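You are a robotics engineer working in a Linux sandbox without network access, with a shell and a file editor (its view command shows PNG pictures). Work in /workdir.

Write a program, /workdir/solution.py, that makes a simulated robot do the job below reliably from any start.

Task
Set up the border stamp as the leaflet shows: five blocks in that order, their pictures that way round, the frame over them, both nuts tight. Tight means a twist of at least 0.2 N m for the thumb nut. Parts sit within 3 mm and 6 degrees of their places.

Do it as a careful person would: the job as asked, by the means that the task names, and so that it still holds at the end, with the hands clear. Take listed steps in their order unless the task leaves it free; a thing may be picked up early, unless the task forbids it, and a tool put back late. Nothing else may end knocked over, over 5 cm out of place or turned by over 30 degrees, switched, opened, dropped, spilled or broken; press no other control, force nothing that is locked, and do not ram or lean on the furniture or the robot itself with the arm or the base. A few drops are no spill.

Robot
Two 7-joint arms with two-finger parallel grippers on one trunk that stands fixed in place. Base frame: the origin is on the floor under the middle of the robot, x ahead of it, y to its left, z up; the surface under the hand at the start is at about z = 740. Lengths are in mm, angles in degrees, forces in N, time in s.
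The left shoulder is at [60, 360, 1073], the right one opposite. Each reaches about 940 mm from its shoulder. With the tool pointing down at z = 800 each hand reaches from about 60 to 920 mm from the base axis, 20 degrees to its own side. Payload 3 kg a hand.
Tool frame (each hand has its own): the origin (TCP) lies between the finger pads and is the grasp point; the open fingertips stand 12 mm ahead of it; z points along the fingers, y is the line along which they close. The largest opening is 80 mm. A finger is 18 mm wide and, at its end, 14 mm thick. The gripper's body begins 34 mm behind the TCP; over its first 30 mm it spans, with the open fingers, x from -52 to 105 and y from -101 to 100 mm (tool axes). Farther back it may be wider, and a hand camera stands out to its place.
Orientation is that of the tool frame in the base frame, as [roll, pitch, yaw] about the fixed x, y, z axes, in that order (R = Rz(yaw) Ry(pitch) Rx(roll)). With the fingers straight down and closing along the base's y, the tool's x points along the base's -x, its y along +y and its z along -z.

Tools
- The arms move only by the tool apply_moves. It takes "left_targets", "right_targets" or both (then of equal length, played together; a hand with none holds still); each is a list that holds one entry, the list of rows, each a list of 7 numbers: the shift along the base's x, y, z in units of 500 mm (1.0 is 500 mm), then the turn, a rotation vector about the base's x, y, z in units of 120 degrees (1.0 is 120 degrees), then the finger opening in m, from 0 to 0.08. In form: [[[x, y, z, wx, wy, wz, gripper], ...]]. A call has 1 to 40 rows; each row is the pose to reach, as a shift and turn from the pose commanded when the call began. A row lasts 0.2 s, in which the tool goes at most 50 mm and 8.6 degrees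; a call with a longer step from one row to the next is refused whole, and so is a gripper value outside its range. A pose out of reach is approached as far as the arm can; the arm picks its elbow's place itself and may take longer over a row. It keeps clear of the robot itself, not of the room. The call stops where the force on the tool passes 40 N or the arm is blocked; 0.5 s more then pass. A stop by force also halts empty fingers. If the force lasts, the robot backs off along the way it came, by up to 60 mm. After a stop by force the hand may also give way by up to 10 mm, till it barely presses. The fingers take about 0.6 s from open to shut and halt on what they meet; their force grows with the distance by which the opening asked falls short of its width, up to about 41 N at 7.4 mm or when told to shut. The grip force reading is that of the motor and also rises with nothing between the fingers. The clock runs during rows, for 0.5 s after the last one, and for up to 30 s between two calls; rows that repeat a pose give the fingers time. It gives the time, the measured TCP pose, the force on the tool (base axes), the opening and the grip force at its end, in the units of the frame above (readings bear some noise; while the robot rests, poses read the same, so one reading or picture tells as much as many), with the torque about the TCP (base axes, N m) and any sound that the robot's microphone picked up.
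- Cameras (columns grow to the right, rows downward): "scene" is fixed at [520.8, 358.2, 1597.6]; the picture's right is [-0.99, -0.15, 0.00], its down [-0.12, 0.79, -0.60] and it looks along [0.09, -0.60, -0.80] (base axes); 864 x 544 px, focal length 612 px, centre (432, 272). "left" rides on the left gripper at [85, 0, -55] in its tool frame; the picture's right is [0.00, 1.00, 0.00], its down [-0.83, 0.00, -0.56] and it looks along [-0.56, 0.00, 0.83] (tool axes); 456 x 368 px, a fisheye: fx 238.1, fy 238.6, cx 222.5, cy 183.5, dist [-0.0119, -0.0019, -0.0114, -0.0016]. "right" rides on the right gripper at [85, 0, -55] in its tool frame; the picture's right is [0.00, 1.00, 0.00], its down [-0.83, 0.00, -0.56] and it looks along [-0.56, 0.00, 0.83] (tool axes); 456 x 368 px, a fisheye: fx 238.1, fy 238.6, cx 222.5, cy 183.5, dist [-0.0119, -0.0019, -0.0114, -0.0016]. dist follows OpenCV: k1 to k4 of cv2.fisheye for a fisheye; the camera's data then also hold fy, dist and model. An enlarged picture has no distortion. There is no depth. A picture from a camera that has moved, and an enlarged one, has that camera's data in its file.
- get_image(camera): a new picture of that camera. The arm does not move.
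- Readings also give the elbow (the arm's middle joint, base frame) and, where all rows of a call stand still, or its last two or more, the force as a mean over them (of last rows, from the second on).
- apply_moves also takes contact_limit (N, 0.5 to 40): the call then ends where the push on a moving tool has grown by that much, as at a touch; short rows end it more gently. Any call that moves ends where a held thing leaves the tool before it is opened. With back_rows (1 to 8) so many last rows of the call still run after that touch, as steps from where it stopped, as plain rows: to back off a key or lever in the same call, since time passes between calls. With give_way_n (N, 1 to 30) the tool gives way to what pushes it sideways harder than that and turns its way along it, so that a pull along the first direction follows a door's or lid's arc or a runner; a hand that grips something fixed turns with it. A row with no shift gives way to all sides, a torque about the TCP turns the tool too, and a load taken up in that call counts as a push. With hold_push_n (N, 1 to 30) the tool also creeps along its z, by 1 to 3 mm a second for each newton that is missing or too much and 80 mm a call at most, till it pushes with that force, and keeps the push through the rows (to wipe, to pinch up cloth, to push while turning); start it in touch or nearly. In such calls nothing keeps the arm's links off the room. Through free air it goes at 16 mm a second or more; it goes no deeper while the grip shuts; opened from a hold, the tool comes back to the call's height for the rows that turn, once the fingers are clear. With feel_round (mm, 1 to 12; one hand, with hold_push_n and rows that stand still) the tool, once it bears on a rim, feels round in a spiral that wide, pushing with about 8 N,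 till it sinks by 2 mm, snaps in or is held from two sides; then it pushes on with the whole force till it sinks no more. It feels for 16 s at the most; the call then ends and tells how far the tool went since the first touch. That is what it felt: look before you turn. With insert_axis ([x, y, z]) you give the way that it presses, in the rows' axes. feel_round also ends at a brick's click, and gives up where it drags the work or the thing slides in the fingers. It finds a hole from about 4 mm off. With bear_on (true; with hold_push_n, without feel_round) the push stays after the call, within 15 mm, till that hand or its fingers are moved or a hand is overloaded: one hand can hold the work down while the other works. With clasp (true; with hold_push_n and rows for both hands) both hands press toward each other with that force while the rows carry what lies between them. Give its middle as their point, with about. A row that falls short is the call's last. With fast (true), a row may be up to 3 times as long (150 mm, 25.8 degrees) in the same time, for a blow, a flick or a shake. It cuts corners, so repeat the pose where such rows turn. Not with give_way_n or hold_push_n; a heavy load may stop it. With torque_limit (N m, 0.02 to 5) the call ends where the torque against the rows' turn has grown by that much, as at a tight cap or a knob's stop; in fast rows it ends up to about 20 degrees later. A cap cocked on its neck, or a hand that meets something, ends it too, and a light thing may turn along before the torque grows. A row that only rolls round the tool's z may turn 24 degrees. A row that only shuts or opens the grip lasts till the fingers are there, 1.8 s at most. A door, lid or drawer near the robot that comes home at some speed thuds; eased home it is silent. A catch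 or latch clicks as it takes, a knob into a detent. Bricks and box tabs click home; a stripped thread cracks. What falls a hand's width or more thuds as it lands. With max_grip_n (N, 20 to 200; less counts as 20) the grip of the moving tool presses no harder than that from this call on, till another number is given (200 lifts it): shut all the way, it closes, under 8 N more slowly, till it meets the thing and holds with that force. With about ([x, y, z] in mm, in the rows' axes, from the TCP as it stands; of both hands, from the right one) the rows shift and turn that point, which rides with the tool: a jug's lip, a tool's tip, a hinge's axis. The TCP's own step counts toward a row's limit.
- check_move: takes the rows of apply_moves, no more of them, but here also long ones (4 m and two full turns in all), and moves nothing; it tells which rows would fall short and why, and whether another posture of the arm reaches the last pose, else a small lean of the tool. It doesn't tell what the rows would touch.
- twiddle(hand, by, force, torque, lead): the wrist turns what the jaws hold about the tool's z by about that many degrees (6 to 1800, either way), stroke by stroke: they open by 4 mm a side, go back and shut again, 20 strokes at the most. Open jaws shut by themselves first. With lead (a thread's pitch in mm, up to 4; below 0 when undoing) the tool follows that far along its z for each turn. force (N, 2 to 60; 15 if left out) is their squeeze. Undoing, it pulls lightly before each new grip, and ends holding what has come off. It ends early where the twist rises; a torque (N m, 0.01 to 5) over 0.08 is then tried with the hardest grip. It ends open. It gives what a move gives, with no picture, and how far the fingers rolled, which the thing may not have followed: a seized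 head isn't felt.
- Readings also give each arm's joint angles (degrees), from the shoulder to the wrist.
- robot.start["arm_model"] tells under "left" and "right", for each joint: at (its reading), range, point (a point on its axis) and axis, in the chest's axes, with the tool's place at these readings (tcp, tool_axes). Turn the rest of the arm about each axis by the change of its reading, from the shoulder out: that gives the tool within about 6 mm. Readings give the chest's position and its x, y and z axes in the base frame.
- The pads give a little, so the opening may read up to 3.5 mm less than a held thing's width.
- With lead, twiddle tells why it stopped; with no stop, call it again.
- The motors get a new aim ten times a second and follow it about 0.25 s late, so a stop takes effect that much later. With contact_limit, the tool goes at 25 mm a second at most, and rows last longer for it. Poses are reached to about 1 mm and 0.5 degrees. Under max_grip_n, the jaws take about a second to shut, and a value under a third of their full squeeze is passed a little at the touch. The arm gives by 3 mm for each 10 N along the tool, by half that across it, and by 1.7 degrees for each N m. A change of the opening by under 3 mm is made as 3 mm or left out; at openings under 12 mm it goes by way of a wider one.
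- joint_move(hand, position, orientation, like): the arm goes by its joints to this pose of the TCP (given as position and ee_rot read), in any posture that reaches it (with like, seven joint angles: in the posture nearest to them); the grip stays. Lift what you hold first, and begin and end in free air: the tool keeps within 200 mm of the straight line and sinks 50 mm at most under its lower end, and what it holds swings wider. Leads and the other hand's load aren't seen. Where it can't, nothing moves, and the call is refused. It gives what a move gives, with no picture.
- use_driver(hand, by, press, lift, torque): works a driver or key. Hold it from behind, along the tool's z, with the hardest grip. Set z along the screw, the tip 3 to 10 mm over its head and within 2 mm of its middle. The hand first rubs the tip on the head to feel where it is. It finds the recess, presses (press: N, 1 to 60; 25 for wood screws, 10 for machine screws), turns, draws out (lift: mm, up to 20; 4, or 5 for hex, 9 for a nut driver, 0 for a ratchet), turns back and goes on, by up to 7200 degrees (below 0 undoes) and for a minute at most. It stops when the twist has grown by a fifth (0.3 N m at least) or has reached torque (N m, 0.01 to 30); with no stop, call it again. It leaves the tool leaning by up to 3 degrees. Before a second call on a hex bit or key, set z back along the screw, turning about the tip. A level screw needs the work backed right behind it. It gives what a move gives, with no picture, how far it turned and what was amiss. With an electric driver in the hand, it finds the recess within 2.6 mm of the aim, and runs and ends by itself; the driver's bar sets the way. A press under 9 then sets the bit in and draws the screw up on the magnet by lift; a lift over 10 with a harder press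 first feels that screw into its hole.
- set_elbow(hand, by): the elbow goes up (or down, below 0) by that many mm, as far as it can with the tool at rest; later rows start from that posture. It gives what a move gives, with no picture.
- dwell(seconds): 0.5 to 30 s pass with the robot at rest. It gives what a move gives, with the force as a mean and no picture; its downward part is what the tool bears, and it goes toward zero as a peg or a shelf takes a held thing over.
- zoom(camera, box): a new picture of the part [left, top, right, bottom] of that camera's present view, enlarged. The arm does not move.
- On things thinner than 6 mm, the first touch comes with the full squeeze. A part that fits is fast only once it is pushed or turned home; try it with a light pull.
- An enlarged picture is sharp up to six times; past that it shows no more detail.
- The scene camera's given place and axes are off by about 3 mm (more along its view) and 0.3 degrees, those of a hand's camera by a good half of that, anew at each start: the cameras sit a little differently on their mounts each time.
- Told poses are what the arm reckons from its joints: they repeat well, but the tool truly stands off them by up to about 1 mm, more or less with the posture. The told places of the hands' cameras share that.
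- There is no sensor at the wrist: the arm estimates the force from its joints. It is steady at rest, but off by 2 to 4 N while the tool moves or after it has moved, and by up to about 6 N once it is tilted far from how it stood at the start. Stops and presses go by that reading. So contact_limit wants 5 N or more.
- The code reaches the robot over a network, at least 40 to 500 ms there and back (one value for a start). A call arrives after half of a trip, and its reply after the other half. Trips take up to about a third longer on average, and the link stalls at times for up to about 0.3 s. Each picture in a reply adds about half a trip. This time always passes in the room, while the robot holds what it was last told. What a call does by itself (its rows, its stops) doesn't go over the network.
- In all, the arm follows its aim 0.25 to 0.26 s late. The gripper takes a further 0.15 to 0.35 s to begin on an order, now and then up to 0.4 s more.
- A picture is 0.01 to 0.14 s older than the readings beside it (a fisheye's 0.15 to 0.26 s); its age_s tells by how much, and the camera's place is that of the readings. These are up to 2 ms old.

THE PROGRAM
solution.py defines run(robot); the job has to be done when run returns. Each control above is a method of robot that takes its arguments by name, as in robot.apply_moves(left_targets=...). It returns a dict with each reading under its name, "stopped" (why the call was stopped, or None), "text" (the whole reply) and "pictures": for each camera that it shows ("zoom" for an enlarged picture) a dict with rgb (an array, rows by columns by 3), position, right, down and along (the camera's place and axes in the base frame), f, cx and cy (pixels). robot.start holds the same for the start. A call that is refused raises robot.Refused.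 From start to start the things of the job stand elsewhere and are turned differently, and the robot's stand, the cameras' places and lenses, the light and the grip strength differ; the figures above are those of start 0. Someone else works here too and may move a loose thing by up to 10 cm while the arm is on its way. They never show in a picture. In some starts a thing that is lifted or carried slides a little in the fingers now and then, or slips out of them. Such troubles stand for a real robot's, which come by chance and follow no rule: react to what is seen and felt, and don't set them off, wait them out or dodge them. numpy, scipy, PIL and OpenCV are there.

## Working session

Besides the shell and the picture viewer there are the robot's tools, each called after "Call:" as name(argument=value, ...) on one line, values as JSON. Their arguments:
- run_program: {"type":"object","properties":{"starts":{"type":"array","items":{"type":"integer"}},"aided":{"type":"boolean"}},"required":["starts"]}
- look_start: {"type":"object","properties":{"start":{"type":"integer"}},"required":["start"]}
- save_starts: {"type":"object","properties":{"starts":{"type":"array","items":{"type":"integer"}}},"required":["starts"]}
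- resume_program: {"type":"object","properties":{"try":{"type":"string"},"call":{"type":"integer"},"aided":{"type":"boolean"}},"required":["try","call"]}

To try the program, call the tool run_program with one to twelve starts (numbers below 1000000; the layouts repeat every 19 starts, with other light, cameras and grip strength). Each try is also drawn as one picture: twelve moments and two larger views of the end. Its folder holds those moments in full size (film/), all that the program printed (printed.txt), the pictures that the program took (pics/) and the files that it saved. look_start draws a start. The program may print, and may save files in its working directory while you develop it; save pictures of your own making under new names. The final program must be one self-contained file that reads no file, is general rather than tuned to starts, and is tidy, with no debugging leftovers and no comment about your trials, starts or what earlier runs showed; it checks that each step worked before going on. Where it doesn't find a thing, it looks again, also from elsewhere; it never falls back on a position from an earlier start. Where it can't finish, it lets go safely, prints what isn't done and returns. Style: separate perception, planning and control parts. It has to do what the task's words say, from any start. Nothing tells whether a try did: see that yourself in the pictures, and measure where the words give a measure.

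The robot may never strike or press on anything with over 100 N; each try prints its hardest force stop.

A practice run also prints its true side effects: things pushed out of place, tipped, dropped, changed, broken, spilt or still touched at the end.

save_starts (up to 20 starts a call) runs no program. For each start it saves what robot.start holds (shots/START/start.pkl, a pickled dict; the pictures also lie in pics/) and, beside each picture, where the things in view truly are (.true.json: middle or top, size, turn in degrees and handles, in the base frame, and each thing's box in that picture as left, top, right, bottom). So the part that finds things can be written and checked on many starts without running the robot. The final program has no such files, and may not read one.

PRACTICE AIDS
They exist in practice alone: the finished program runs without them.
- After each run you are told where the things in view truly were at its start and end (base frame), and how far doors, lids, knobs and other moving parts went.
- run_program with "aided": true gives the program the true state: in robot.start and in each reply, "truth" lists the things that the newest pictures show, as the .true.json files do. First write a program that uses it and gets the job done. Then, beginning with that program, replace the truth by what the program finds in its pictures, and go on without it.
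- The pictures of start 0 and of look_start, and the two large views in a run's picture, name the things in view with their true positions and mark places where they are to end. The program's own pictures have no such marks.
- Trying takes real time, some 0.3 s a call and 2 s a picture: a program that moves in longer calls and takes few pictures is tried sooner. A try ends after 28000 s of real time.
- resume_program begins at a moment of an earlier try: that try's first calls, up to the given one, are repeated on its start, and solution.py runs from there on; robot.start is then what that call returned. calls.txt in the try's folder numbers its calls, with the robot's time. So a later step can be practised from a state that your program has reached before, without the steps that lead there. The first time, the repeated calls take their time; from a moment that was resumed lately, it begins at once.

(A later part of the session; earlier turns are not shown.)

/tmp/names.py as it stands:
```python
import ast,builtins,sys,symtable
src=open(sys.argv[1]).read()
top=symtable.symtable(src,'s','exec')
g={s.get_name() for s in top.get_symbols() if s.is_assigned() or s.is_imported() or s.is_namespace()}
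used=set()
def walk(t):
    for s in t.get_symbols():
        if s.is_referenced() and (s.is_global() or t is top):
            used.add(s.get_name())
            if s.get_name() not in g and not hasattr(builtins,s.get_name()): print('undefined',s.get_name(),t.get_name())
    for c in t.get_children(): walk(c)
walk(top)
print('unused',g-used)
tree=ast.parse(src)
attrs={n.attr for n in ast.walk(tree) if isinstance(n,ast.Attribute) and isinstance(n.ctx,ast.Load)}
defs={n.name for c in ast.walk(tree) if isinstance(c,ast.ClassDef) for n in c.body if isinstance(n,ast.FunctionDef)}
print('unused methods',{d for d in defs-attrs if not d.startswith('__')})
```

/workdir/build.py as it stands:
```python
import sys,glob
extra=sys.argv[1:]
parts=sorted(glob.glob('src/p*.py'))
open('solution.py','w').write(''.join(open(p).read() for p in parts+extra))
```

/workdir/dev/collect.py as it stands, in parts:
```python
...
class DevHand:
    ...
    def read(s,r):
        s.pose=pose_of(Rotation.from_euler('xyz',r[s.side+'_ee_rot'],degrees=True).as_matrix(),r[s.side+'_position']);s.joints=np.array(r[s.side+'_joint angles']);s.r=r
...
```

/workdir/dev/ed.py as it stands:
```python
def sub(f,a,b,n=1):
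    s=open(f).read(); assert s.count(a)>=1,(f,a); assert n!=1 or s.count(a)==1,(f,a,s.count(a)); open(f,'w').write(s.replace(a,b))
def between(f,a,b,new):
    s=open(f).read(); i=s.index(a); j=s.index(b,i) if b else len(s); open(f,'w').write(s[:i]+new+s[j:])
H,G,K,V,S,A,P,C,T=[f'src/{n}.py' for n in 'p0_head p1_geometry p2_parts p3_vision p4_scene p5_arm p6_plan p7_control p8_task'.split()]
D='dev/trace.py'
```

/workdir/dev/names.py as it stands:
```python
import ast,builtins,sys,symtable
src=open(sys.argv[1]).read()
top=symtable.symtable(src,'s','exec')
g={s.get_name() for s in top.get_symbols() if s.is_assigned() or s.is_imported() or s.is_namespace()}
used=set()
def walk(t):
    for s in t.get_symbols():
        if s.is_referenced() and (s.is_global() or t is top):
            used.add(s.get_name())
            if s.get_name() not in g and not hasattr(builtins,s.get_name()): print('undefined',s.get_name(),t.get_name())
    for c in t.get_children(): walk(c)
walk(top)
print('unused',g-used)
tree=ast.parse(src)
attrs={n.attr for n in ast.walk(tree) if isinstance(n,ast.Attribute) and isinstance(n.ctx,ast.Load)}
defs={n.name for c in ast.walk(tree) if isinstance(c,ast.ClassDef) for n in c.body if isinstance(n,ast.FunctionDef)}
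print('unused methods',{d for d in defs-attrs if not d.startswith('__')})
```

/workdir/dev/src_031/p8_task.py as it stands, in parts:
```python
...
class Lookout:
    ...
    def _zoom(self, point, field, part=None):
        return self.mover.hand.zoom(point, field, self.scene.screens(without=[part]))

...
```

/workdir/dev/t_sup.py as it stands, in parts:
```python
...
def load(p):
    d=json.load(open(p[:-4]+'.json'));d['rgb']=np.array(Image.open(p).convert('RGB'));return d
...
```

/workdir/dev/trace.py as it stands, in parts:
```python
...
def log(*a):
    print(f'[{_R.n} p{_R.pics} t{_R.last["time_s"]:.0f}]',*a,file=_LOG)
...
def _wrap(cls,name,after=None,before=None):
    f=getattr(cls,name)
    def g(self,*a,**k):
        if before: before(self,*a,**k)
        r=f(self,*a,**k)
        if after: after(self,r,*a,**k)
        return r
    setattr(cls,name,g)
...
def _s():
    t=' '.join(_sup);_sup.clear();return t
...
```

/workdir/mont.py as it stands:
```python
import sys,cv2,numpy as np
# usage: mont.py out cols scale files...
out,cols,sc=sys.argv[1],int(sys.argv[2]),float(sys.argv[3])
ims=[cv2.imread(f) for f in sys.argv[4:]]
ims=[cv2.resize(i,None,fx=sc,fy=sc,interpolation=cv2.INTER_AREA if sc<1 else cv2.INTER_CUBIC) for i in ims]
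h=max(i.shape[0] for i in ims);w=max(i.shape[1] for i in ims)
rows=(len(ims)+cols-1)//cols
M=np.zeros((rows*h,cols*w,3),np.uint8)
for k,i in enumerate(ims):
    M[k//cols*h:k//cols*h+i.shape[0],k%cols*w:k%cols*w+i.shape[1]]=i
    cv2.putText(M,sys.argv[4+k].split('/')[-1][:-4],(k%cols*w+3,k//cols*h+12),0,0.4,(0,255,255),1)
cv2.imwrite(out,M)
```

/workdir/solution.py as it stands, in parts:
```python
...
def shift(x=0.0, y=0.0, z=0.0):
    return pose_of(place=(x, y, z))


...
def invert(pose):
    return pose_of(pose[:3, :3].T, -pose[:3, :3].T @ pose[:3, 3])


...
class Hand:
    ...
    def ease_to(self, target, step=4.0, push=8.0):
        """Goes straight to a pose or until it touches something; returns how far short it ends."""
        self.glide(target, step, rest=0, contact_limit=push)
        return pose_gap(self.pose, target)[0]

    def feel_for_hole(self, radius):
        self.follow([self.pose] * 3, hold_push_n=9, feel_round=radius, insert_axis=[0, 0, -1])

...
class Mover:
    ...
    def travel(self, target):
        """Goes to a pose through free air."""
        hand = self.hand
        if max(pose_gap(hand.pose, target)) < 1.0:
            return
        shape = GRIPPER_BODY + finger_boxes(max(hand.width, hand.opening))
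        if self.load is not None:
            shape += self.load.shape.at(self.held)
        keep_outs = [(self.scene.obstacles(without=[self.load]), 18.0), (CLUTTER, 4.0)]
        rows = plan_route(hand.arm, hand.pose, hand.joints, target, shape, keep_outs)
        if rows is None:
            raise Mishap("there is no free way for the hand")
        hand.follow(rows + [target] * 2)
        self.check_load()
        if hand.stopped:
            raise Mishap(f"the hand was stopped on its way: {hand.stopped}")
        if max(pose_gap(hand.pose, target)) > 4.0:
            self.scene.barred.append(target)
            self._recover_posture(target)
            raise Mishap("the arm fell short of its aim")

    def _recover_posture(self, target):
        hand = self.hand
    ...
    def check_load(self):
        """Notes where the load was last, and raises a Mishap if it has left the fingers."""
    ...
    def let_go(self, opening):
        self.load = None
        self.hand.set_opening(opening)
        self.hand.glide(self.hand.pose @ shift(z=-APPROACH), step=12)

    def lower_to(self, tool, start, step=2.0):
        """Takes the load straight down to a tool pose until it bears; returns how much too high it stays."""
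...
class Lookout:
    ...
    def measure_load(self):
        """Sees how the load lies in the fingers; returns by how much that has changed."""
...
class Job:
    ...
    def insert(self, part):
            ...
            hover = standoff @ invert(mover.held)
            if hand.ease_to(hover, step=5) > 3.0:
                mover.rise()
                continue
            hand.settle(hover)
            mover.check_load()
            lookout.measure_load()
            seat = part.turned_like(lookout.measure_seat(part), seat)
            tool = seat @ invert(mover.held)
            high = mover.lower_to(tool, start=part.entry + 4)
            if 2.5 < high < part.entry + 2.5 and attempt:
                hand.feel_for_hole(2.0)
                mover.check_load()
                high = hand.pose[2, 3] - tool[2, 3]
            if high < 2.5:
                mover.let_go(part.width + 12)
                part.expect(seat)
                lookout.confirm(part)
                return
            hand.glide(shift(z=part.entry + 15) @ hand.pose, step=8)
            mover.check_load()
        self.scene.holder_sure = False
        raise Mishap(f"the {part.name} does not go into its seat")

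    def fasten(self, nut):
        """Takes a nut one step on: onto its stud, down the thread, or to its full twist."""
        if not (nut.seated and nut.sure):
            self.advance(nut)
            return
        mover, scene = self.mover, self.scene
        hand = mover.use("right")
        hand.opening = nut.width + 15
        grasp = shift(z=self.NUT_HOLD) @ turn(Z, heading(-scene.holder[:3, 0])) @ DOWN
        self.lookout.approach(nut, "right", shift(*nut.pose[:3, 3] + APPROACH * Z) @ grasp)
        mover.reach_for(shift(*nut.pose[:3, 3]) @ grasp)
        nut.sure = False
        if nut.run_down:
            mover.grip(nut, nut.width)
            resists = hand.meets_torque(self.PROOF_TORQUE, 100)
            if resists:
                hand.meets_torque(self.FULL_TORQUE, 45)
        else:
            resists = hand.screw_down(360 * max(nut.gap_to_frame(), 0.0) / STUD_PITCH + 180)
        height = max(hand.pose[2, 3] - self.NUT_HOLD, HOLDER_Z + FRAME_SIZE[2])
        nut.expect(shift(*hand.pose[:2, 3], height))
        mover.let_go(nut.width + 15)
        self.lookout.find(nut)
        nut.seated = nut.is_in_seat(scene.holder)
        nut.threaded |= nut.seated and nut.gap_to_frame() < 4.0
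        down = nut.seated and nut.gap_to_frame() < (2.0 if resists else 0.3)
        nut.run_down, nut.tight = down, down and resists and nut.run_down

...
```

```bash
cd /workdir && wc -l runs/031_start103/calls.txt && sed -n 1,3p runs/031_start103/calls.txt | cut -c1-300; awk 'NR>=268' runs/031_start103/calls.txt | cut -c1-150; ls runs/031_start103/pics | grep png | tail -22
```

```text
358 runs/031_start103/calls.txt
1 2.6 s apply_moves
2 4.7 s apply_moves
3 4.8 s get_image
268 390.7 s apply_moves
269 391.9 s apply_moves
270 393.1 s apply_moves
271 394.2 s apply_moves
272 394.3 s zoom
273 394.6 s zoom
274 396.3 s apply_moves
275 397.5 s apply_moves
276 398.7 s apply_moves
277 399.9 s apply_moves
278 401.9 s apply_moves
279 403.4 s apply_moves
280 405.4 s apply_moves
281 405.6 s zoom
282 406.9 s apply_moves
283 407.1 s zoom
284 408.8 s apply_moves
285 410.1 s apply_moves
286 411.2 s apply_moves
287 412.5 s apply_moves
288 414.5 s apply_moves
289 479.3 s twiddle
290 480.4 s apply_moves
291 482.4 s apply_moves
292 483.7 s apply_moves
293 483.8 s zoom
294 487.5 s apply_moves
295 487.6 s zoom
296 491.3 s apply_moves
297 491.4 s zoom
298 493.1 s apply_moves
299 494.4 s apply_moves
300 495.6 s apply_moves
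301 496.8 s apply_moves
302 498.7 s apply_moves
303 563.6 s twiddle
304 564.8 s apply_moves
305 566.8 s apply_moves
306 568.1 s apply_moves
307 568.2 s zoom
308 573.1 s apply_moves
309 576.9 s apply_moves
310 577.2 s zoom
311 582.1 s apply_moves
312 584.0 s apply_moves
313 584.1 s zoom
314 585.8 s apply_moves
315 587.0 s apply_moves
316 588.2 s apply_moves
317 589.4 s apply_moves
318 591.4 s apply_moves
319 593.0 s apply_moves
320 595.0 s apply_moves
321 595.1 s zoom
322 598.9 s apply_moves
323 599.0 s zoom
324 601.3 s apply_moves
325 602.5 s apply_moves
326 603.7 s apply_moves
327 604.9 s apply_moves
328 605.0 s zoom
329 605.2 s zoom
330 606.9 s apply_moves
331 608.1 s apply_moves
332 609.3 s apply_moves
333 610.5 s apply_moves
334 612.3 s apply_moves
335 613.9 s apply_moves
336 615.1 s apply_moves
337 615.2 s zoom
338 616.9 s apply_moves
339 617.0 s zoom
340 618.6 s apply_moves
341 618.6 s zoom
342 620.2 s apply_moves
343 621.4 s apply_moves
344 622.6 s apply_moves
345 623.8 s apply_moves
346 624.8 s apply_moves
347 626.0 s apply_moves
348 627.0 s apply_moves
349 628.2 s apply_moves
350 629.2 s apply_moves
351 630.4 s apply_moves
352 631.3 s apply_moves
353 632.5 s apply_moves
354 633.5 s apply_moves
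355 634.6 s apply_moves
356 636.1 s apply_moves
357 638.1 s apply_moves
358 642.0 s apply_moves
290_zoom.png
292_zoom.png
294_zoom.png
303_zoom.png
305_zoom.png
310_zoom.png
311_zoom.png
320_zoom.png
322_zoom.png
333_zoom.png
335_zoom.png
337_zoom.png
348_zoom.png
351_zoom.png
354_zoom.png
363_zoom.png
365_zoom.png
370_zoom.png
371_zoom.png
379_zoom.png
381_zoom.png
383_zoom.png
```

View /workdir/runs/031_start103/film.png

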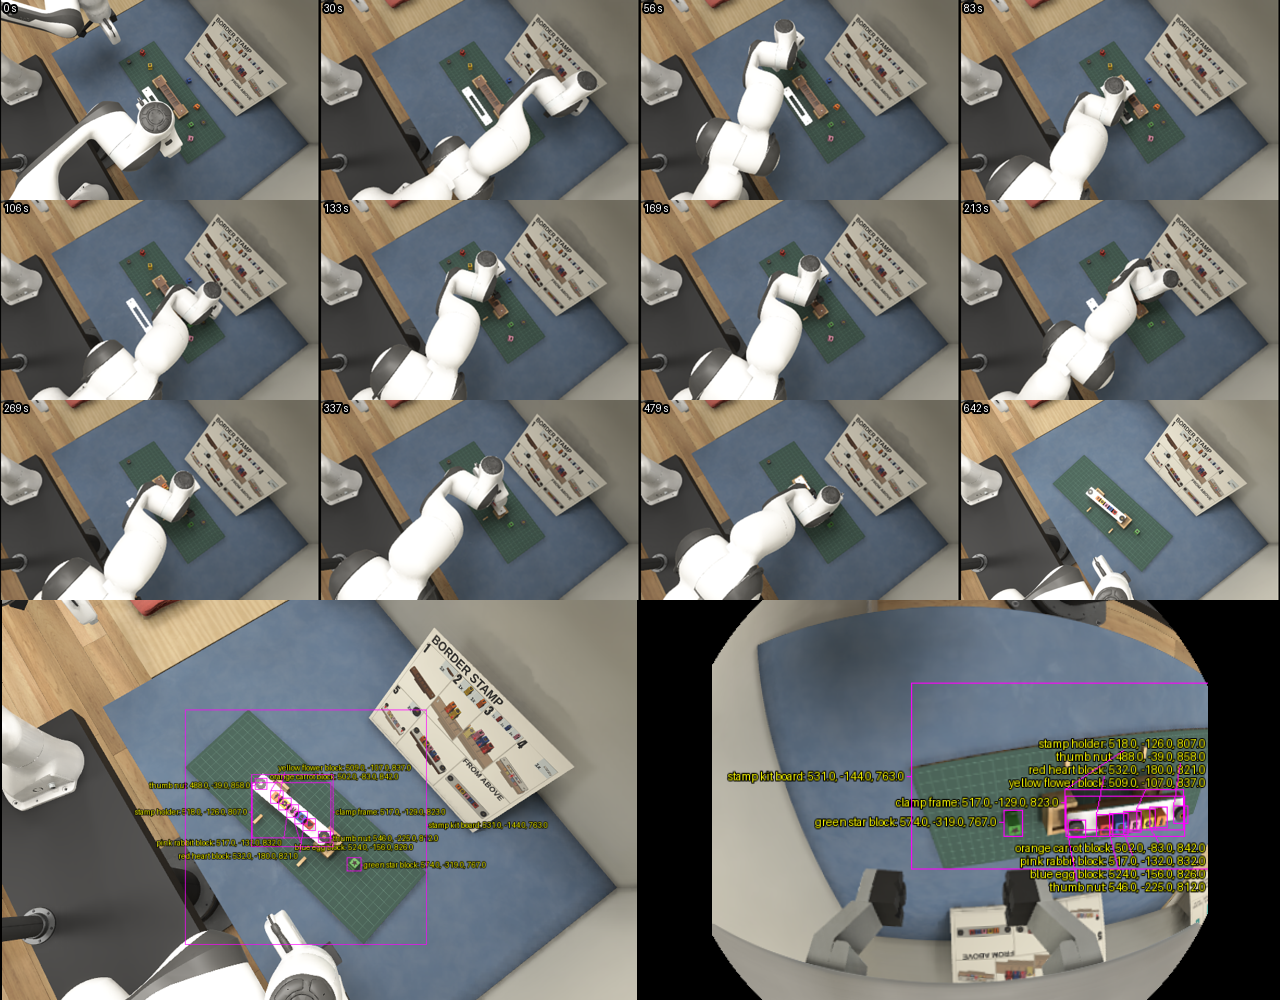

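```bash
cd /workdir && cat dev/pm.sh; cd runs/031_start103/pics && ls | grep png | tail -16 | tr '\n' ' '; python3 - <<'EOF'
import json,glob
for f in sorted(glob.glob('*_zoom.json'))[-16:]:
    d=json.load(open(f)); print(f,[round(x,1) for x in d['position']],[round(x,2) for x in d['along']],round(d['f']))
EOF
cd /workdir; python3 mont.py tmp.png 4 0.66 $(ls runs/031_start103/pics/*_zoom.png | tail -16)
```

```text
#!/bin/bash
# pm.sh run cols scale k... -> tmp.png
r=$1;c=$2;s=$3;shift 3
f=($(ls runs/$r/pics/*.png|sort));l=()
for k in "$@"; do l+=(${f[$((k+2))]}); done
python3 mont.py tmp.png $c $s "${l[@]}"
311_zoom.png 320_zoom.png 322_zoom.png 333_zoom.png 335_zoom.png 337_zoom.png 348_zoom.png 351_zoom.png 354_zoom.png 363_zoom.png 365_zoom.png 370_zoom.png 371_zoom.png 379_zoom.png 381_zoom.png 383_zoom.png 311_zoom.json [645.9, -334.4, 906.7] [0.01, 0.57, -0.82] 1125
320_zoom.json [645.9, -335.1, 926.8] [0.0, 0.56, -0.83] 771
322_zoom.json [645.2, -334.4, 925.3] [0.0, 0.56, -0.83] 764
333_zoom.json [647.3, -167.1, 952.6] [0.0, -0.56, -0.83] 900
335_zoom.json [563.6, -249.0, 952.1] [0.56, -0.0, -0.83] 893
337_zoom.json [646.2, -334.7, 922.4] [-0.0, 0.56, -0.83] 764
348_zoom.json [647.0, -167.1, 948.5] [0.0, -0.56, -0.83] 891
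351_zoom.json [728.6, -249.3, 949.3] [-0.57, -0.0, -0.82] 892
354_zoom.json [490.7, 159.9, 869.2] [0.55, -0.09, -0.83] 770
363_zoom.json [491.3, 158.9, 873.7] [0.56, -0.08, -0.83] 577
365_zoom.json [646.0, -132.7, 939.2] [-0.0, 0.58, -0.82] 578
370_zoom.json [645.6, -134.1, 904.9] [0.0, 0.57, -0.82] 581
371_zoom.json [645.6, -134.1, 904.9] [0.0, 0.57, -0.82] 1109
379_zoom.json [647.1, -133.1, 941.6] [0.0, 0.56, -0.83] 581
381_zoom.json [646.0, -111.9, 962.5] [0.0, 0.3, -0.95] 582
383_zoom.json [647.1, -93.3, 969.4] [-0.01, 0.12, -0.99] 562
```

View /workdir/tmp.png

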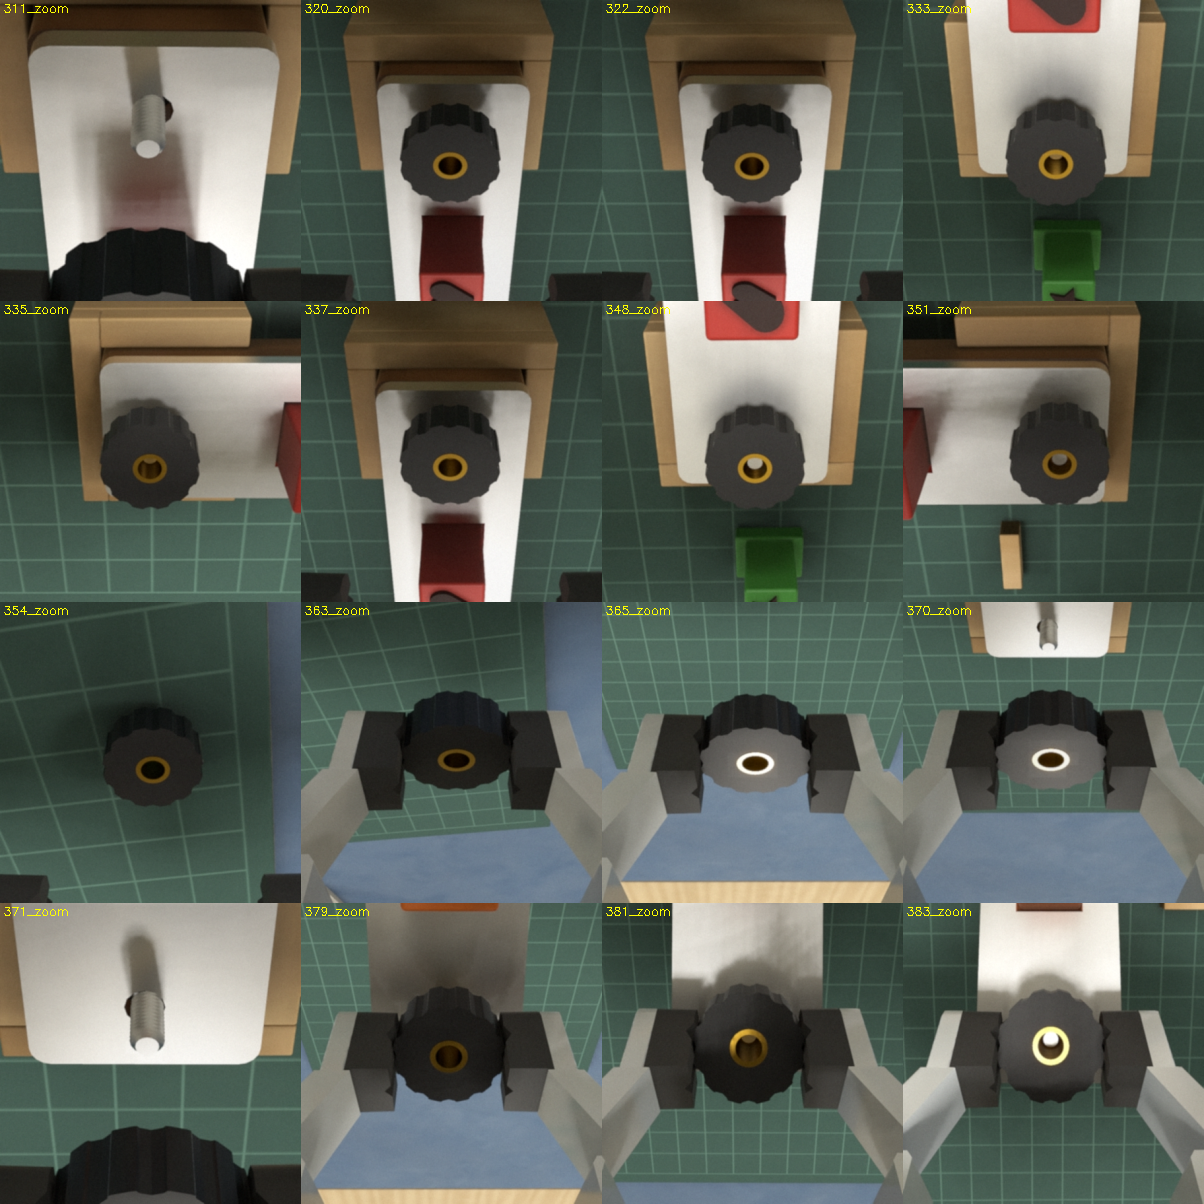

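```bash
cd /workdir && cat dev/base.py && cat > dev/exp8.py <<'EOF'


def run(robot):
    s=robot.start
    print([l for l in s['text'].split('\n') if l.startswith(('right_pos','right_ee','right_wrist','right_mom','right_wid','right_fing','stop','time'))], s.get('stopped'))
    def truth(tag):
        r=robot.get_image(camera='right')
        print(tag,[(t['name'],t.get('centre',t.get('middle')),t.get('tilt')) for t in r['truth'] if t['name'].startswith(('thumb','clamp','stamp holder'))])
    def go(dz,n=3,**o):
        rows=[[0,0,dz*(k+1)/n/500,0,0,0,0.0] for k in range(n)]
        r=robot.apply_moves(right_targets=[rows],**o)
        print('go',dz,o,r['right_position'],r['right_wrist_force'],r['right_width'],[l for l in r['text'].split('\n') if not l.startswith(('left','right','chest','truth','time'))][:3])
    truth('start')
    go(0)
    go(0,hold_push_n=9,feel_round=2.0,insert_axis=[0,0,-1])
    truth('felt')
    go(4);truth('up4')
    go(4);truth('up8')
    go(-8);truth('down')
EOF
python3 build.py dev/exp8.py
```

```text
import pickle,sys,time
np.set_printoptions(suppress=True,linewidth=200,precision=2)
class Spy:
    """robot wrapper: logs calls, keeps truth"""
    def __init__(s,r):
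        s.r=r;s.start=r.start;s.Refused=r.Refused;s.truth={};s.n=0;s.note(r.start);s.pics=0;s.meta=[]
    def note(s,rep):
        seen={}
        for t in rep.get('truth',[]) or []: seen.setdefault(t['name'],[]).append(t)
        for k,v in seen.items():
            s.truth[k]=v+[o for o in s.truth.get(k,[]) if 'nut' in k and len(v)<2 and all(np.linalg.norm(np.array(o['centre'])-n['centre'])>15 for n in v)][:1]
    def __getattr__(s,name):
        f=getattr(s.r,name)
        def call(**kw):
            rep=f(**kw);s.n+=1;s.note(rep);s.pics+=len(rep.get('pictures') or {})
            if 'time_s' in rep: s.last=rep
            for cam,pic in (rep.get('pictures') or {}).items():
                side=kw.get('camera');L=s.last
                s.meta.append(dict(k=s.pics,n=s.n,cam=cam,side=side,tool=None if side=='scene' else (L[side+'_position'],L[side+'_ee_rot'],L[side+'_width']),truth=rep.get('truth')))
            for line in rep.get('text','').split('\n'):
                if any(w in line for w in('thud','crack','click','sound','heard')): log('   SOUND',line[:120])
            if rep.get('stopped') and 'contact_limit' not in kw or rep.get('sound'): log('   stopped:',name,rep.get('stopped'),rep.get('sound') or '')
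            return rep
        return call
```

Call:
resume_program(try="031_start103", call=334, aided=true)

```text
start 103: the program ran to its end; ended at 633 s after 10 calls; force stops 0; side effects: stamp nut is still touched; picture: runs/032_start103/film.png
truly, at the start (base frame, mm): orange carrot block middle [734.0, -272.0, 767.0], turned -164.0 degrees; yellow flower block middle [658.0, 53.0, 767.0], turned -29.0 degrees; pink rabbit block middle [611.0, -384.0, 767.0], turned -46.0 degrees; blue egg block middle [788.0, -131.0, 760.0], turned 77.0 degrees; red heart block middle [668.0, 146.0, 767.0], turned 22.0 degrees; clamp frame middle [566.0, -149.0, 759.0], turned -90.0 degrees; thumb nut middle [577.0, 147.0, 754.0], turned 81.0 degrees; thumb nut middle [715.0, -356.0, 754.0], turned -56.0 degrees; green star block middle [653.0, -329.0, 767.0], turned -90.0 degrees; stamp holder middle [648.0, -149.0, 779.0], turned -90.0 degrees; stamp kit board middle [648.0, -149.0, 763.0], turned -90.0 degrees
truly, at the end (base frame, mm): orange carrot block middle [640.0, -94.0, 805.0], turned -89.0 degrees; yellow flower block middle [641.0, -121.0, 805.0], turned -89.0 degrees; pink rabbit block middle [641.0, -147.0, 805.0], turned -89.0 degrees; blue egg block middle [641.0, -172.0, 805.0], turned -89.0 degrees; red heart block middle [642.0, -198.0, 805.0], turned -89.0 degrees; clamp frame middle [641.0, -146.0, 795.0], turned -90.0 degrees; thumb nut middle [640.0, -46.0, 811.0], turned 180.0 degrees; thumb nut middle [642.0, -246.0, 805.0], turned 60.0 degrees; stamp holder middle [641.0, -146.0, 779.0], turned -89.0 degrees; stamp kit board middle [642.0, -147.0, 763.0], turned -89.0 degrees; green star block middle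 [649.0, -327.0, 767.0], turned -89.0 degrees; stamp leaflet middle [960.0, -212.0, 873.0], turned -85.0 degrees
['time_s: 612.3', 'right_position: [647.2, -49.1, 822.3]', 'right_ee_rot: [179.9, 0.4, -89.7]', 'right_wrist_force: [0.0, -0.2, -1.8]', 'right_moment: [-0.01, -0.01, 0.1]', 'right_width: 26.2', 'right_finger_force: 38.3', "stopped in row 6 (right hand): the force on the tool changed by as much as was asked; the commanded pose now lies on the row's line, as far along as the tool got"] stopped in row 6 (right hand): the force on the tool changed by as much as was asked; the commanded pose now lies on the row's line, as far along as the tool got
start [('clamp frame', [647.0, -149.0, 797.0], 1), ('thumb nut', [648.0, -49.0, 813.0], 1), ('thumb nut', [647.0, -249.0, 805.0], 1), ('stamp holder', [648.0, -149.0, 780.0], 1)]
go 0 {} [647.4, -49.2, 822.7] [-0.3, -3.1, -0.5] 26.2 []
go 0 {'hold_push_n': 9, 'feel_round': 2.0, 'insert_axis': [0, 0, -1]} [640.3, -46.6, 819.7] [0.8, -3.8, 5.8] 26.2 ['the right tool went since the first touch: [-7.2, 2.1, -0.1]']
felt [('clamp frame', [641.0, -146.0, 795.0], 0), ('thumb nut', [640.0, -47.0, 811.0], 0), ('thumb nut', [642.0, -247.0, 805.0], 0), ('stamp holder', [641.0, -147.0, 779.0], 0)]
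go 4 {} [640.2, -46.6, 819.8] [3.0, -1.1, -1.2] 26.2 []
up4 [('clamp frame', [641.0, -146.0, 796.0], 0), ('thumb nut', [640.0, -47.0, 811.0], 0), ('thumb nut', [642.0, -247.0, 805.0], 0), ('stamp holder', [641.0, -147.0, 779.0], 0)]
go 4 {} [638.4, -45.3, 825.2] [-0.3, -0.7, 1.3] 26.2 []
up8 [('clamp frame', [641.0, -146.0, 795.0], 0), ('thumb nut', [639.0, -45.0, 817.0], 0), ('thumb nut', [642.0, -247.0, 805.0], 0), ('stamp holder', [641.0, -147.0, 779.0], 0)]
go -8 {} [639.7, -46.3, 819.8] [0.6, -2.1, 5.1] 26.2 []
down [('clamp frame', [641.0, -146.0, 795.0], 0), ('thumb nut', [640.0, -46.0, 811.0], 0), ('thumb nut', [642.0, -246.0, 805.0], 0), ('stamp holder', [641.0, -146.0, 779.0], 0)]
```

```bash
cd /workdir && cat > dev/exp8.py <<'EOF'


def run(robot):
    s=robot.start
    def truth(tag):
        r=robot.get_image(camera='right')
        print(tag,[(t['name'][:5],t.get('centre',t.get('middle')),t.get('tilt'),t.get('yaw')) for t in r['truth'] if t['name'].startswith(('thumb','clamp')) and t['centre'][1]>-200])
    def go(dz,n=3,spin=0,**o):
        rows=[[0,0,dz*(k+1)/n/500,0,0,spin*(k+1)/n/120,0.0] for k in range(n)]
        r=robot.apply_moves(right_targets=[rows],**o)
        print('go',dz,spin,o,r['right_position'],r['right_wrist_force'],r['right_width'],(r['stopped'] or '')[:20])
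    go(-6,3,contact_limit=7);truth('pushed')
    go(12);truth('up12')
    go(-14,7,contact_limit=7);truth('down')
    go(-3,2,contact_limit=7);truth('down2')
    go(0,4,spin=30);truth('turned')
    go(12);truth('up12')
    go(0,4,spin=-30)
    go(-16,8,contact_limit=7);truth('down')
    go(12);truth('up12')
    go(-16,8,contact_limit=7);truth('down')
EOF
python3 build.py dev/exp8.py; grep -h -A14 "STEP .* nut .* seat" runs/02[5-8]_*/out.txt runs/030_*/out.txt | grep lowered | awk '{print $NF}' | sort -n | awk '{a[NR]=$1} END{print NR, a[1],a[2],a[3],a[int(NR/10)],a[int(NR/2)],a[int(NR*.9)],a[NR-5],a[NR-4],a[NR-3],a[NR-2],a[NR-1],a[NR]}'; grep -h -A14 "STEP .* block .* seat" runs/02[5-8]_*/out.txt runs/030_*/out.txt | grep -m1000 lowered | awk '{print $NF}' | sort -n | awk '{a[NR]=$1} END{print NR, a[1],a[2],a[3],a[int(NR/10)],a[int(NR/2)],a[int(NR*.9)],a[NR-7],a[NR-6],a[NR-5],a[NR-4],a[NR-3],a[NR-2],a[NR-1],a[NR]}'
```

```text
96 -0.4 -0.4 -0.3 -0.2 0.2 0.7 3.8 4.1 4.3 4.4 4.6 4.6
299 -1.5 -1.4 -1.4 -1.0 -0.5 0.2 6.4 6.5 6.5 6.6 6.6 6.7 7.0 20.9
```

Call:
resume_program(try="031_start103", call=334, aided=true)

```text
start 103: the program ran to its end; ended at 628 s after 19 calls; force stops 0; side effects: stamp nut is still touched; picture: runs/033_start103/film.png
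truly, at the start (base frame, mm): orange carrot block middle [734.0, -272.0, 767.0], turned -164.0 degrees; yellow flower block middle [658.0, 53.0, 767.0], turned -29.0 degrees; pink rabbit block middle [611.0, -384.0, 767.0], turned -46.0 degrees; blue egg block middle [788.0, -131.0, 760.0], turned 77.0 degrees; red heart block middle [668.0, 146.0, 767.0], turned 22.0 degrees; clamp frame middle [566.0, -149.0, 759.0], turned -90.0 degrees; thumb nut middle [577.0, 147.0, 754.0], turned 81.0 degrees; thumb nut middle [715.0, -356.0, 754.0], turned -56.0 degrees; green star block middle [653.0, -329.0, 767.0], turned -90.0 degrees; stamp holder middle [648.0, -149.0, 779.0], turned -90.0 degrees; stamp kit board middle [648.0, -149.0, 763.0], turned -90.0 degrees
truly, at the end (base frame, mm): orange carrot block middle [647.0, -96.0, 811.0], turned -90.0 degrees; yellow flower block middle [648.0, -123.0, 810.0], turned -90.0 degrees; pink rabbit block middle [648.0, -149.0, 809.0], turned -90.0 degrees; blue egg block middle [648.0, -175.0, 808.0], turned -90.0 degrees; red heart block middle [648.0, -200.0, 807.0], turned -90.0 degrees; clamp frame middle [647.0, -148.0, 800.0], turned -90.0 degrees; thumb nut middle [647.0, -49.0, 819.0], turned 155.0 degrees; thumb nut middle [648.0, -248.0, 805.0], turned 60.0 degrees; stamp holder middle [648.0, -147.0, 784.0], turned -90.0 degrees; stamp kit board middle [648.0, -149.0, 763.0], turned -90.0 degrees; green star block middle [653.0, -329.0, 767.0], turned -90.0 degrees; stamp leaflet middle [960.0, -212.0, 873.0], turned -85.0 degrees
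go -6 0 {'contact_limit': 7} [647.4, -48.8, 819.9] [-1.5, -1.4, 4.4] 26.2 
pushed [('clamp', [647.0, -148.0, 795.0], 0, -90.0), ('thumb', [648.0, -49.0, 811.0], 0, -180.0)]
go 12 0 {} [647.2, -49.5, 828.8] [-0.6, -0.5, -2.5] 26.2 
up12 [('clamp', [647.0, -148.0, 800.0], 2, -90.0), ('thumb', [647.0, -49.0, 820.0], 2, -180.0)]
go -14 0 {'contact_limit': 7} [647.2, -49.3, 828.5] [-0.6, -0.3, -0.3] 26.2 stopped in row 4 (ri
down [('clamp', [647.0, -148.0, 800.0], 2, -90.0), ('thumb', [647.0, -49.0, 819.0], 2, -180.0)]
go -3 0 {'contact_limit': 7} [647.3, -49.3, 828.4] [-2.8, -1.5, 5.7] 26.2 
down2 [('clamp', [647.0, -148.0, 800.0], 2, -90.0), ('thumb', [647.0, -49.0, 819.0], 2, -180.0)]
go 0 30 {} [647.2, -48.7, 827.3] [-1.3, -1.5, 4.8] 26.2 
turned [('clamp', [648.0, -148.0, 800.0], 2, -90.0), ('thumb', [648.0, -49.0, 819.0], 2, -177.0)]
go 12 0 {} [647.2, -48.7, 836.1] [-0.3, -0.9, -3.0] 25.9 
up12 [('clamp', [648.0, -147.0, 805.0], 5, -90.0), ('thumb', [647.0, -49.0, 828.0], 5, -176.0)]
go 0 -30 {} [647.4, -48.7, 836.6] [-0.1, 0.0, -1.2] 25.9 
go -16 0 {'contact_limit': 7} [647.2, -49.1, 827.4] [0.6, 0.0, 1.0] 25.9 stopped in row 8 (ri
down [('clamp', [647.0, -148.0, 800.0], 2, -90.0), ('thumb', [647.0, -49.0, 819.0], 2, 154.0)]
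go 12 0 {} [647.2, -49.2, 838.7] [0.2, -1.1, -2.7] 25.9 
up12 [('clamp', [648.0, -147.0, 806.0], 5, -90.0), ('thumb', [647.0, -49.0, 831.0], 5, 154.0)]
go -16 0 {'contact_limit': 7} [647.3, -48.7, 827.3] [0.4, 0.4, 0.8] 25.9 stopped in row 8 (ri
down [('clamp', [647.0, -148.0, 800.0], 2, -90.0), ('thumb', [647.0, -49.0, 819.0], 2, 155.0)]
```

```bash
cd /workdir && python3 - <<'EOF'
import glob,re
for f in sorted(glob.glob('runs/02[1-8]_*/out.txt')+glob.glob('runs/030_*/out.txt')):
    L=open(f).read().split('\n');cur=None
    for i,l in enumerate(L):
        if 'STEP' in l: cur=l
        m=re.search(r'lowered (-?[\d.]+)',l)
        if m and cur and cur.endswith('seat') and float(m[1])>1.0:
            nxt=[x.split('] ',1)[1][:60].strip() for x in L[i+1:i+9] if any(w in x for w in('lowered','feel','MISHAP','see'))][:3]
            print(f.split('/')[1],cur.split('STEP')[1][:14],m[1],'|',L[i-2].split('] ',1)[1][:58] if 'nut' in cur else '', '|',L[i-1].split('] ',1)[1][:24] if 'nut' in cur else '','->',[n[:28] for n in nxt[:2]])
EOF
```

```text
021_start12  orange block  7.5 |  |  -> ['lowered 7.7', "feel ['the right tool went s"]
021_start12  orange block  7.7 |  |  -> ["feel ['the right tool went s", 'lowered 7.6']
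021_start12  orange block  7.6 |  |  -> ["feel ['the right tool went s", 'lowered 7.8']
021_start12  orange block  7.8 |  |  -> ["feel ['the right tool went s", 'MISHAP the orange block does']
021_start12  orange block  7.7 |  |  -> ['lowered 7.7', "feel ['the right tool went s"]
021_start12  orange block  7.7 |  |  -> ["feel ['the right tool went s", 'lowered 8.0']
021_start12  orange block  8.0 |  |  -> ["feel ['the right tool went s", 'lowered 7.9']
021_start12  orange block  7.9 |  |  -> ["feel ['the right tool went s", 'MISHAP the orange block does']
021_start12  orange block  8.3 |  |  -> ['lowered 7.9', "feel ['the right tool went s"]
021_start12  orange block  7.9 |  |  -> ["feel ['the right tool went s", 'lowered 8.0']
021_start12  orange block  8.0 |  |  -> ["feel ['the right tool went s", 'lowered 8.2']
021_start12  orange block  8.2 |  |  -> ["feel ['the right tool went s", 'MISHAP the orange block does']
021_start12  orange block  7.9 |  |  -> ['lowered 7.5', "feel ['the right tool went s"]
021_start12  orange block  7.5 |  |  -> ["feel ['the right tool went s", 'lowered 7.5']
021_start12  orange block  7.5 |  |  -> ["feel ['the right tool went s", 'lowered 7.6']
021_start12  orange block  7.6 |  |  -> ["feel ['the right tool went s", 'MISHAP the orange block does']
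021_start12  orange block  7.9 |  |  -> ['lowered 7.6', "feel ['the right tool went s"]
021_start12  orange block  7.6 |  |  -> ["feel ['the right tool went s", 'lowered 7.7']
021_start12  orange block  7.7 |  |  -> ["feel ['the right tool went s", 'lowered 7.9']
021_start12  orange block  7.9 |  |  -> ["feel ['the right tool went s", 'MISHAP the orange block does']
021_start12  orange block  7.5 |  |  -> ['lowered 7.6', "feel ['the right tool went s"]
021_start12  orange block  7.6 |  |  -> ["feel ['the right tool went s", 'lowered 7.7']
021_start12  orange block  7.7 |  |  -> ["feel ['the right tool went s", 'lowered 7.7']
021_start12  orange block  7.7 |  |  -> ["feel ['the right tool went s", 'MISHAP the orange block does']
021_start12  orange block  7.7 |  |  -> ['lowered 7.8', "feel ['the right tool went s"]
021_start12  orange block  7.8 |  |  -> ["feel ['the right tool went s", 'lowered 8.0']
021_start12  orange block  8.0 |  |  -> ["feel ['the right tool went s", 'lowered 7.9']
021_start12  orange block  7.9 |  |  -> ["feel ['the right tool went s", 'MISHAP the orange block does']
021_start12  orange block  8.1 |  |  -> ['lowered 7.9', "feel ['the right tool went s"]
021_start12  orange block  7.9 |  |  -> ["feel ['the right tool went s", 'lowered 7.7']
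021_start12  orange block  7.7 |  |  -> ["feel ['the right tool went s", 'lowered 7.9']
021_start12  orange block  7.9 |  |  -> ["feel ['the right tool went s", 'MISHAP the orange block does']
021_start12  orange block  7.6 |  |  -> ['lowered 7.6', "feel ['the right tool went s"]
021_start12  orange block  7.6 |  |  -> ["feel ['the right tool went s", 'lowered 7.8']
021_start12  orange block  7.8 |  |  -> ["feel ['the right tool went s", 'lowered 7.6']
021_start12  orange block  7.6 |  |  -> ["feel ['the right tool went s", 'MISHAP the orange block does']
021_start12  orange block  7.7 |  |  -> ['lowered 7.6', "feel ['the right tool went s"]
021_start12  orange block  7.6 |  |  -> ["feel ['the right tool went s", 'lowered 7.6']
021_start12  orange block  7.6 |  |  -> ["feel ['the right tool went s", 'lowered 7.6']
021_start12  orange block  7.6 |  |  -> ["feel ['the right tool went s", 'MISHAP the orange block does']
021_start12  orange block  8.0 |  |  -> ['lowered 7.9', "feel ['the right tool went s"]
021_start12  orange block  7.9 |  |  -> ["feel ['the right tool went s", 'lowered 7.6']
021_start12  orange block  7.6 |  |  -> ["feel ['the right tool went s", 'lowered 7.9']
021_start12  orange block  7.9 |  |  -> ["feel ['the right tool went s", 'MISHAP the orange block does']
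021_start12  orange block  7.8 |  |  -> ['lowered 7.8', "feel ['the right tool went s"]
021_start12  orange block  7.8 |  |  -> ["feel ['the right tool went s", 'lowered 7.8']
021_start12  orange block  7.8 |  |  -> ["feel ['the right tool went s", 'lowered 7.7']
021_start12  orange block  7.7 |  |  -> ["feel ['the right tool went s", 'MISHAP the orange block does']
021_start12  orange block  8.1 |  |  -> ['lowered 7.5', "feel ['the right tool went s"]
021_start12  orange block  7.5 |  |  -> ["feel ['the right tool went s", 'lowered 7.6']
021_start12  orange block  7.6 |  |  -> ["feel ['the right tool went s", 'lowered 7.7']
021_start12  orange block  7.7 |  |  -> ["feel ['the right tool went s", 'MISHAP the orange block does']
021_start12  orange block  7.9 |  |  -> ['lowered 8.1', "feel ['the right tool went s"]
021_start12  orange block  8.1 |  |  -> ["feel ['the right tool went s", 'lowered 7.7']
021_start12  orange block  7.7 |  |  -> ["feel ['the right tool went s", 'lowered 7.7']
021_start12  orange block  7.7 |  |  -> ["feel ['the right tool went s", 'MISHAP the orange block does']
021_start14  right nut rig 1.6 |  load h0.97 [0.7 0.8] err[ 0.5 -0.1 -0.1] yaw-120 tilt1/0  |  stud [ 0.3  0.4 -0.1] -> ['see right nut 1 r0.96 [ 649.', 'see right nut 1 r0.96 [ 649.']
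021_start17  blue block ri 5.0 |  |  -> ['lowered 0.9', 'see blue block 1 r0.78 l- NO']
021_start17  right nut rig 4.9 |  load h0.92 [1.7 0.7] err[-0.3 -0.2  0.4] yaw-150 tilt1/1  |  stud [-1.1 -0.3 -0.7] -> ['lowered 4.3', "feel ['the right tool went s"]
021_start17  right nut rig 4.3 |  load h0.89 [1.6 1. ] err[-0.3 -0.5 -0.3] yaw-150 tilt0/0  |  stud [-1.1 -0.3 -0.6] -> ["feel ['the right tool went s", 'see right nut 1 r0.93 [ 695.']
021_start18  right nut rig 5.7 |  load h0.91 [0.3 0.2] err[ 0.6 -0.7 -0.4] yaw120 tilt0/0 w |  stud [ 3.2 -0.6 -2. ] -> ['lowered 1.6', 'see right nut 1 r0.91 [ 702.']
021_start18  right nut rig 1.6 |  load h0.91 [0.6 0.6] err[ 1.  -0.3 -0.6] yaw121 tilt0/1 w |  stud [ 3.3 -0.7 -1.9] -> ['see right nut 1 r0.91 [ 702.', 'see right nut 1 r0.92 [ 702.']
021_start4  left nut righ 3.3 |  load h0.89 [0.7 0.7] err[ 0.4 -1.7 -0.3] yaw120 tilt0/0 w |  stud [-2.6 -1.8  0.5] -> ['lowered 3.5', "feel ['the right tool went s"]
021_start4  left nut righ 3.5 |  load h0.89 [0.3 0.6] err[ 0.6 -1.2 -0.3] yaw120 tilt1/0 w |  stud [-2.4 -1.7  0.5] -> ["feel ['the right tool went s", 'see left nut 1 r0.88 [ 646. ']
026_start15  orange block  5.5 |  |  -> ['lowered -0.8', 'see orange block 1 r1.00 [ 6']
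026_start15  right nut rig 4.1 |  load h1.00 [0.7 0.3] err[ 1.1 -0.9 -0. ] yaw90 tilt1/0 w  |  stud [ 0.5 -0.3 -0.5] -> ['lowered 0.3', 'see right nut 1 r1.00 [ 649.']
026_start17  blue block ri 6.7 |  |  -> ['lowered -0.7', 'see blue block 1 r1.00 [ 698']
026_start7  red block rig 5.8 |  |  -> ['lowered -0.7', 'see red block 1 r0.96 [ 649.']
026_start8  right nut rig 3.8 |  load h0.99 [0.2 0.3] err[-0.4 -0.3  0.5] yaw29 tilt0/0 w  |  stud [ 0.5 -0.5 -0.6] -> ['lowered 0.2', 'see right nut 1 r1.00 [ 647.']
026_start9  pink block ri 6.6 |  |  -> ['lowered -0.4', 'see pink block 1 r1.00 [ 647']
027_start0  red block rig 5.8 |  |  -> ['lowered -1.0', 'see red block 1 r0.93 [ 649.']
027_start1  orange block  3.8 |  |  -> ["feel ['the right tool went s", 'see orange block 1 r1.00 [69']
027_start4  left nut righ 4.4 |  load h0.99 [0.9 0.5] err[ 0.6 -1.7 -0.1] yaw-31 tilt1/0 w |  stud [ 0.5 -0.5 -0.5] -> ['lowered 0.3', 'see left nut 1 r0.99 [ 649. ']
027_start9  blue block ri 6.2 |  |  -> ['lowered -0.7', 'see blue block 1 r1.00 [ 648']
028_start42  orange block  6.2 |  |  -> ['lowered -0.9', 'see orange block 1 r1.00 [ 6']
028_start48  pink block ri 6.6 |  |  -> ["feel ['the right tool went s", 'lowered 6.4']
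028_start48  pink block ri 6.4 |  |  -> ["feel ['the right tool went s", 'lowered 6.3']
028_start48  pink block ri 6.3 |  |  -> ["feel ['the right tool went s", 'MISHAP the pink block does n']
028_start48  pink block ri 3.3 |  |  -> ['see pink block 1 r0.00 l0.97', 'see pink block 1 r1.00 [ 514']
028_start50  yellow block  5.5 |  |  -> ['lowered -0.4', 'see yellow block 1 r0.85 [ 6']
028_start53  blue block ri 5.7 |  |  -> ['lowered -0.3', 'see blue block 1 r1.00 [ 649']
028_start56  blue block ri 6.5 |  |  -> ['lowered -0.8', 'see blue block 1 r1.00 [ 699']
030_start58  red block rig 20.9 |  |  -> ['lowered 0.2', 'see red block 1 r1.00 [514. ']
030_start58  right nut rig 3.8 |  load h1.00 [0.2 0.2] err[ 1.9 -1.3 -0.6] yaw-120 tilt0/0  |  stud [ 1.4 -0.8 -0.7] -> ['lowered 0.7', 'see right nut 1 r1.00 [ 700.']
030_start61  left nut righ 4.6 |  load h1.00 [0.3 0.3] err[ 0.2 -1.   0. ] yaw-90 tilt0/0 w |  stud [ 1.1 -0.5 -0.6] -> ['lowered 0.6', 'see left nut 1 r0.99 [648. -']
030_start64  left nut righ 4.3 |  load h1.00 [0.2 0.3] err[-0.4 -0.9 -0.1] yaw-120 tilt0/0  |  stud [ 0.7 -0.1 -0.4] -> ['lowered 0.7', 'see left nut 1 r1.00 [647. -']
030_start67  pink block ri 7.0 |  |  -> ['lowered 0.5', 'see pink block 1 r1.00 [ 699']
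030_start69  yellow block  6.5 |  |  -> ['lowered -0.4', 'see yellow block 1 r0.95 [ 6']
030_start71  left nut righ 4.6 |  load h1.00 [0.4 0.1] err[-0.5  0.2 -0.1] yaw90 tilt0/0 w  |  stud [ 0.6 -0.6 -0.4] -> ['lowered 0.5', 'see left nut 1 r1.00 [648. -']
030_start72  yellow block  5.6 |  |  -> ['lowered -0.6', 'see yellow block 1 r1.00 [ 6']
030_start74  right nut rig 3.3 |  load h0.97 [0.5 0.2] err[-0.7 -1.2 -0.4] yaw-90 tilt0/1 w |  stud [-0.  -0.3 -0.1] -> ['lowered -0.3', 'see right nut 1 r0.98 [ 698.']
```

```bash
cd /workdir && python3 - <<'EOF'
exec(open('dev/ed.py').read())
sub(C,"""            self.check_load()
            hand.ease_to(shift(z=-3) @ tool, step, push=7)
        self.check_load()
""","""            self.check_load()
            for _ in range(4):  # a jolt, as of a nut that catches its thread, may stop it before it bears
                before = hand.pose[2, 3]
                hand.ease_to(shift(z=-3) @ tool, step, push=7)
                self.check_load()
                if hand.pose[2, 3] < tool[2, 3] + 1.5 or hand.pose[2, 3] > before - 0.5:
                    break
        self.check_load()
""")
sub(T,"""            tool = seat @ invert(mover.held)
            high = mover.lower_to(tool, start=part.entry + 4)
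            if 2.5 < high < part.entry + 2.5 and attempt:
                hand.feel_for_hole(2.0)
                mover.check_load()
                high = hand.pose[2, 3] - tool[2, 3]
            if high < 2.5:
                mover.let_go(part.width + 12)
""","""            if self.lower_into(seat, may_feel=attempt > 0):
                mover.let_go(part.width + 12)
""")
sub(T,"""    def fasten(self, nut):
""","""    def lower_into(self, seat, may_feel):
        \"\"\"Takes the load down into its seat; tells whether to let go of it there.

        A nut that has caught its thread would take the holder along if it were lifted again,
        so it is kept in the fingers only if it is seen to stand above the thread.
        \"\"\"
        mover, part = self.mover, self.mover.load
        high = mover.lower_to(seat @ invert(mover.held), start=part.entry + 4)
        if high > 2.5 and isinstance(part, Nut):
            try:
                self.lookout.measure_load()
            except Mishap:
                return True
            high = part.pose[2, 3] - seat[2, 3]
        if may_feel and 2.5 < high < part.entry + 2.5:
            mover.hand.feel_for_hole(2.0)
            mover.check_load()
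            high = part.pose[2, 3] - seat[2, 3]
        return high <= 2.5

    def fasten(self, nut):
""")
EOF
cat > dev/probe.py <<'EOF'


def _probe(job,r,seat,may_feel):
    part,mover=job.mover.load,job.mover
    if isinstance(part,Nut):
        held,pose=mover.held,part.pose
        try: job.lookout.measure_load();log(f' PROBE {r} felt {pose[2,3]-seat[2,3]:.1f} seen {part.pose[2,3]-seat[2,3]:.1f}')
        except Mishap: log(' PROBE failed',r,_s())
        mover.held,part.pose=held,pose
_wrap(Job,'lower_into',_probe)
_wrap(Hand,'ease_to',lambda s,r,*a,**k:k.get('push')==7 and log(f'  push z{s.pose[2,3]:.1f} short{r:.1f} F{_R.last[s.side+"_wrist_force"][2]}',bool(s.stopped)))
EOF
python3 build.py && awk 'length>120' solution.py; python3 dev/names.py solution.py; python3 build.py dev/base.py dev/trace.py dev/probe.py
```

```text
unused {'run'}
unused methods set()
```

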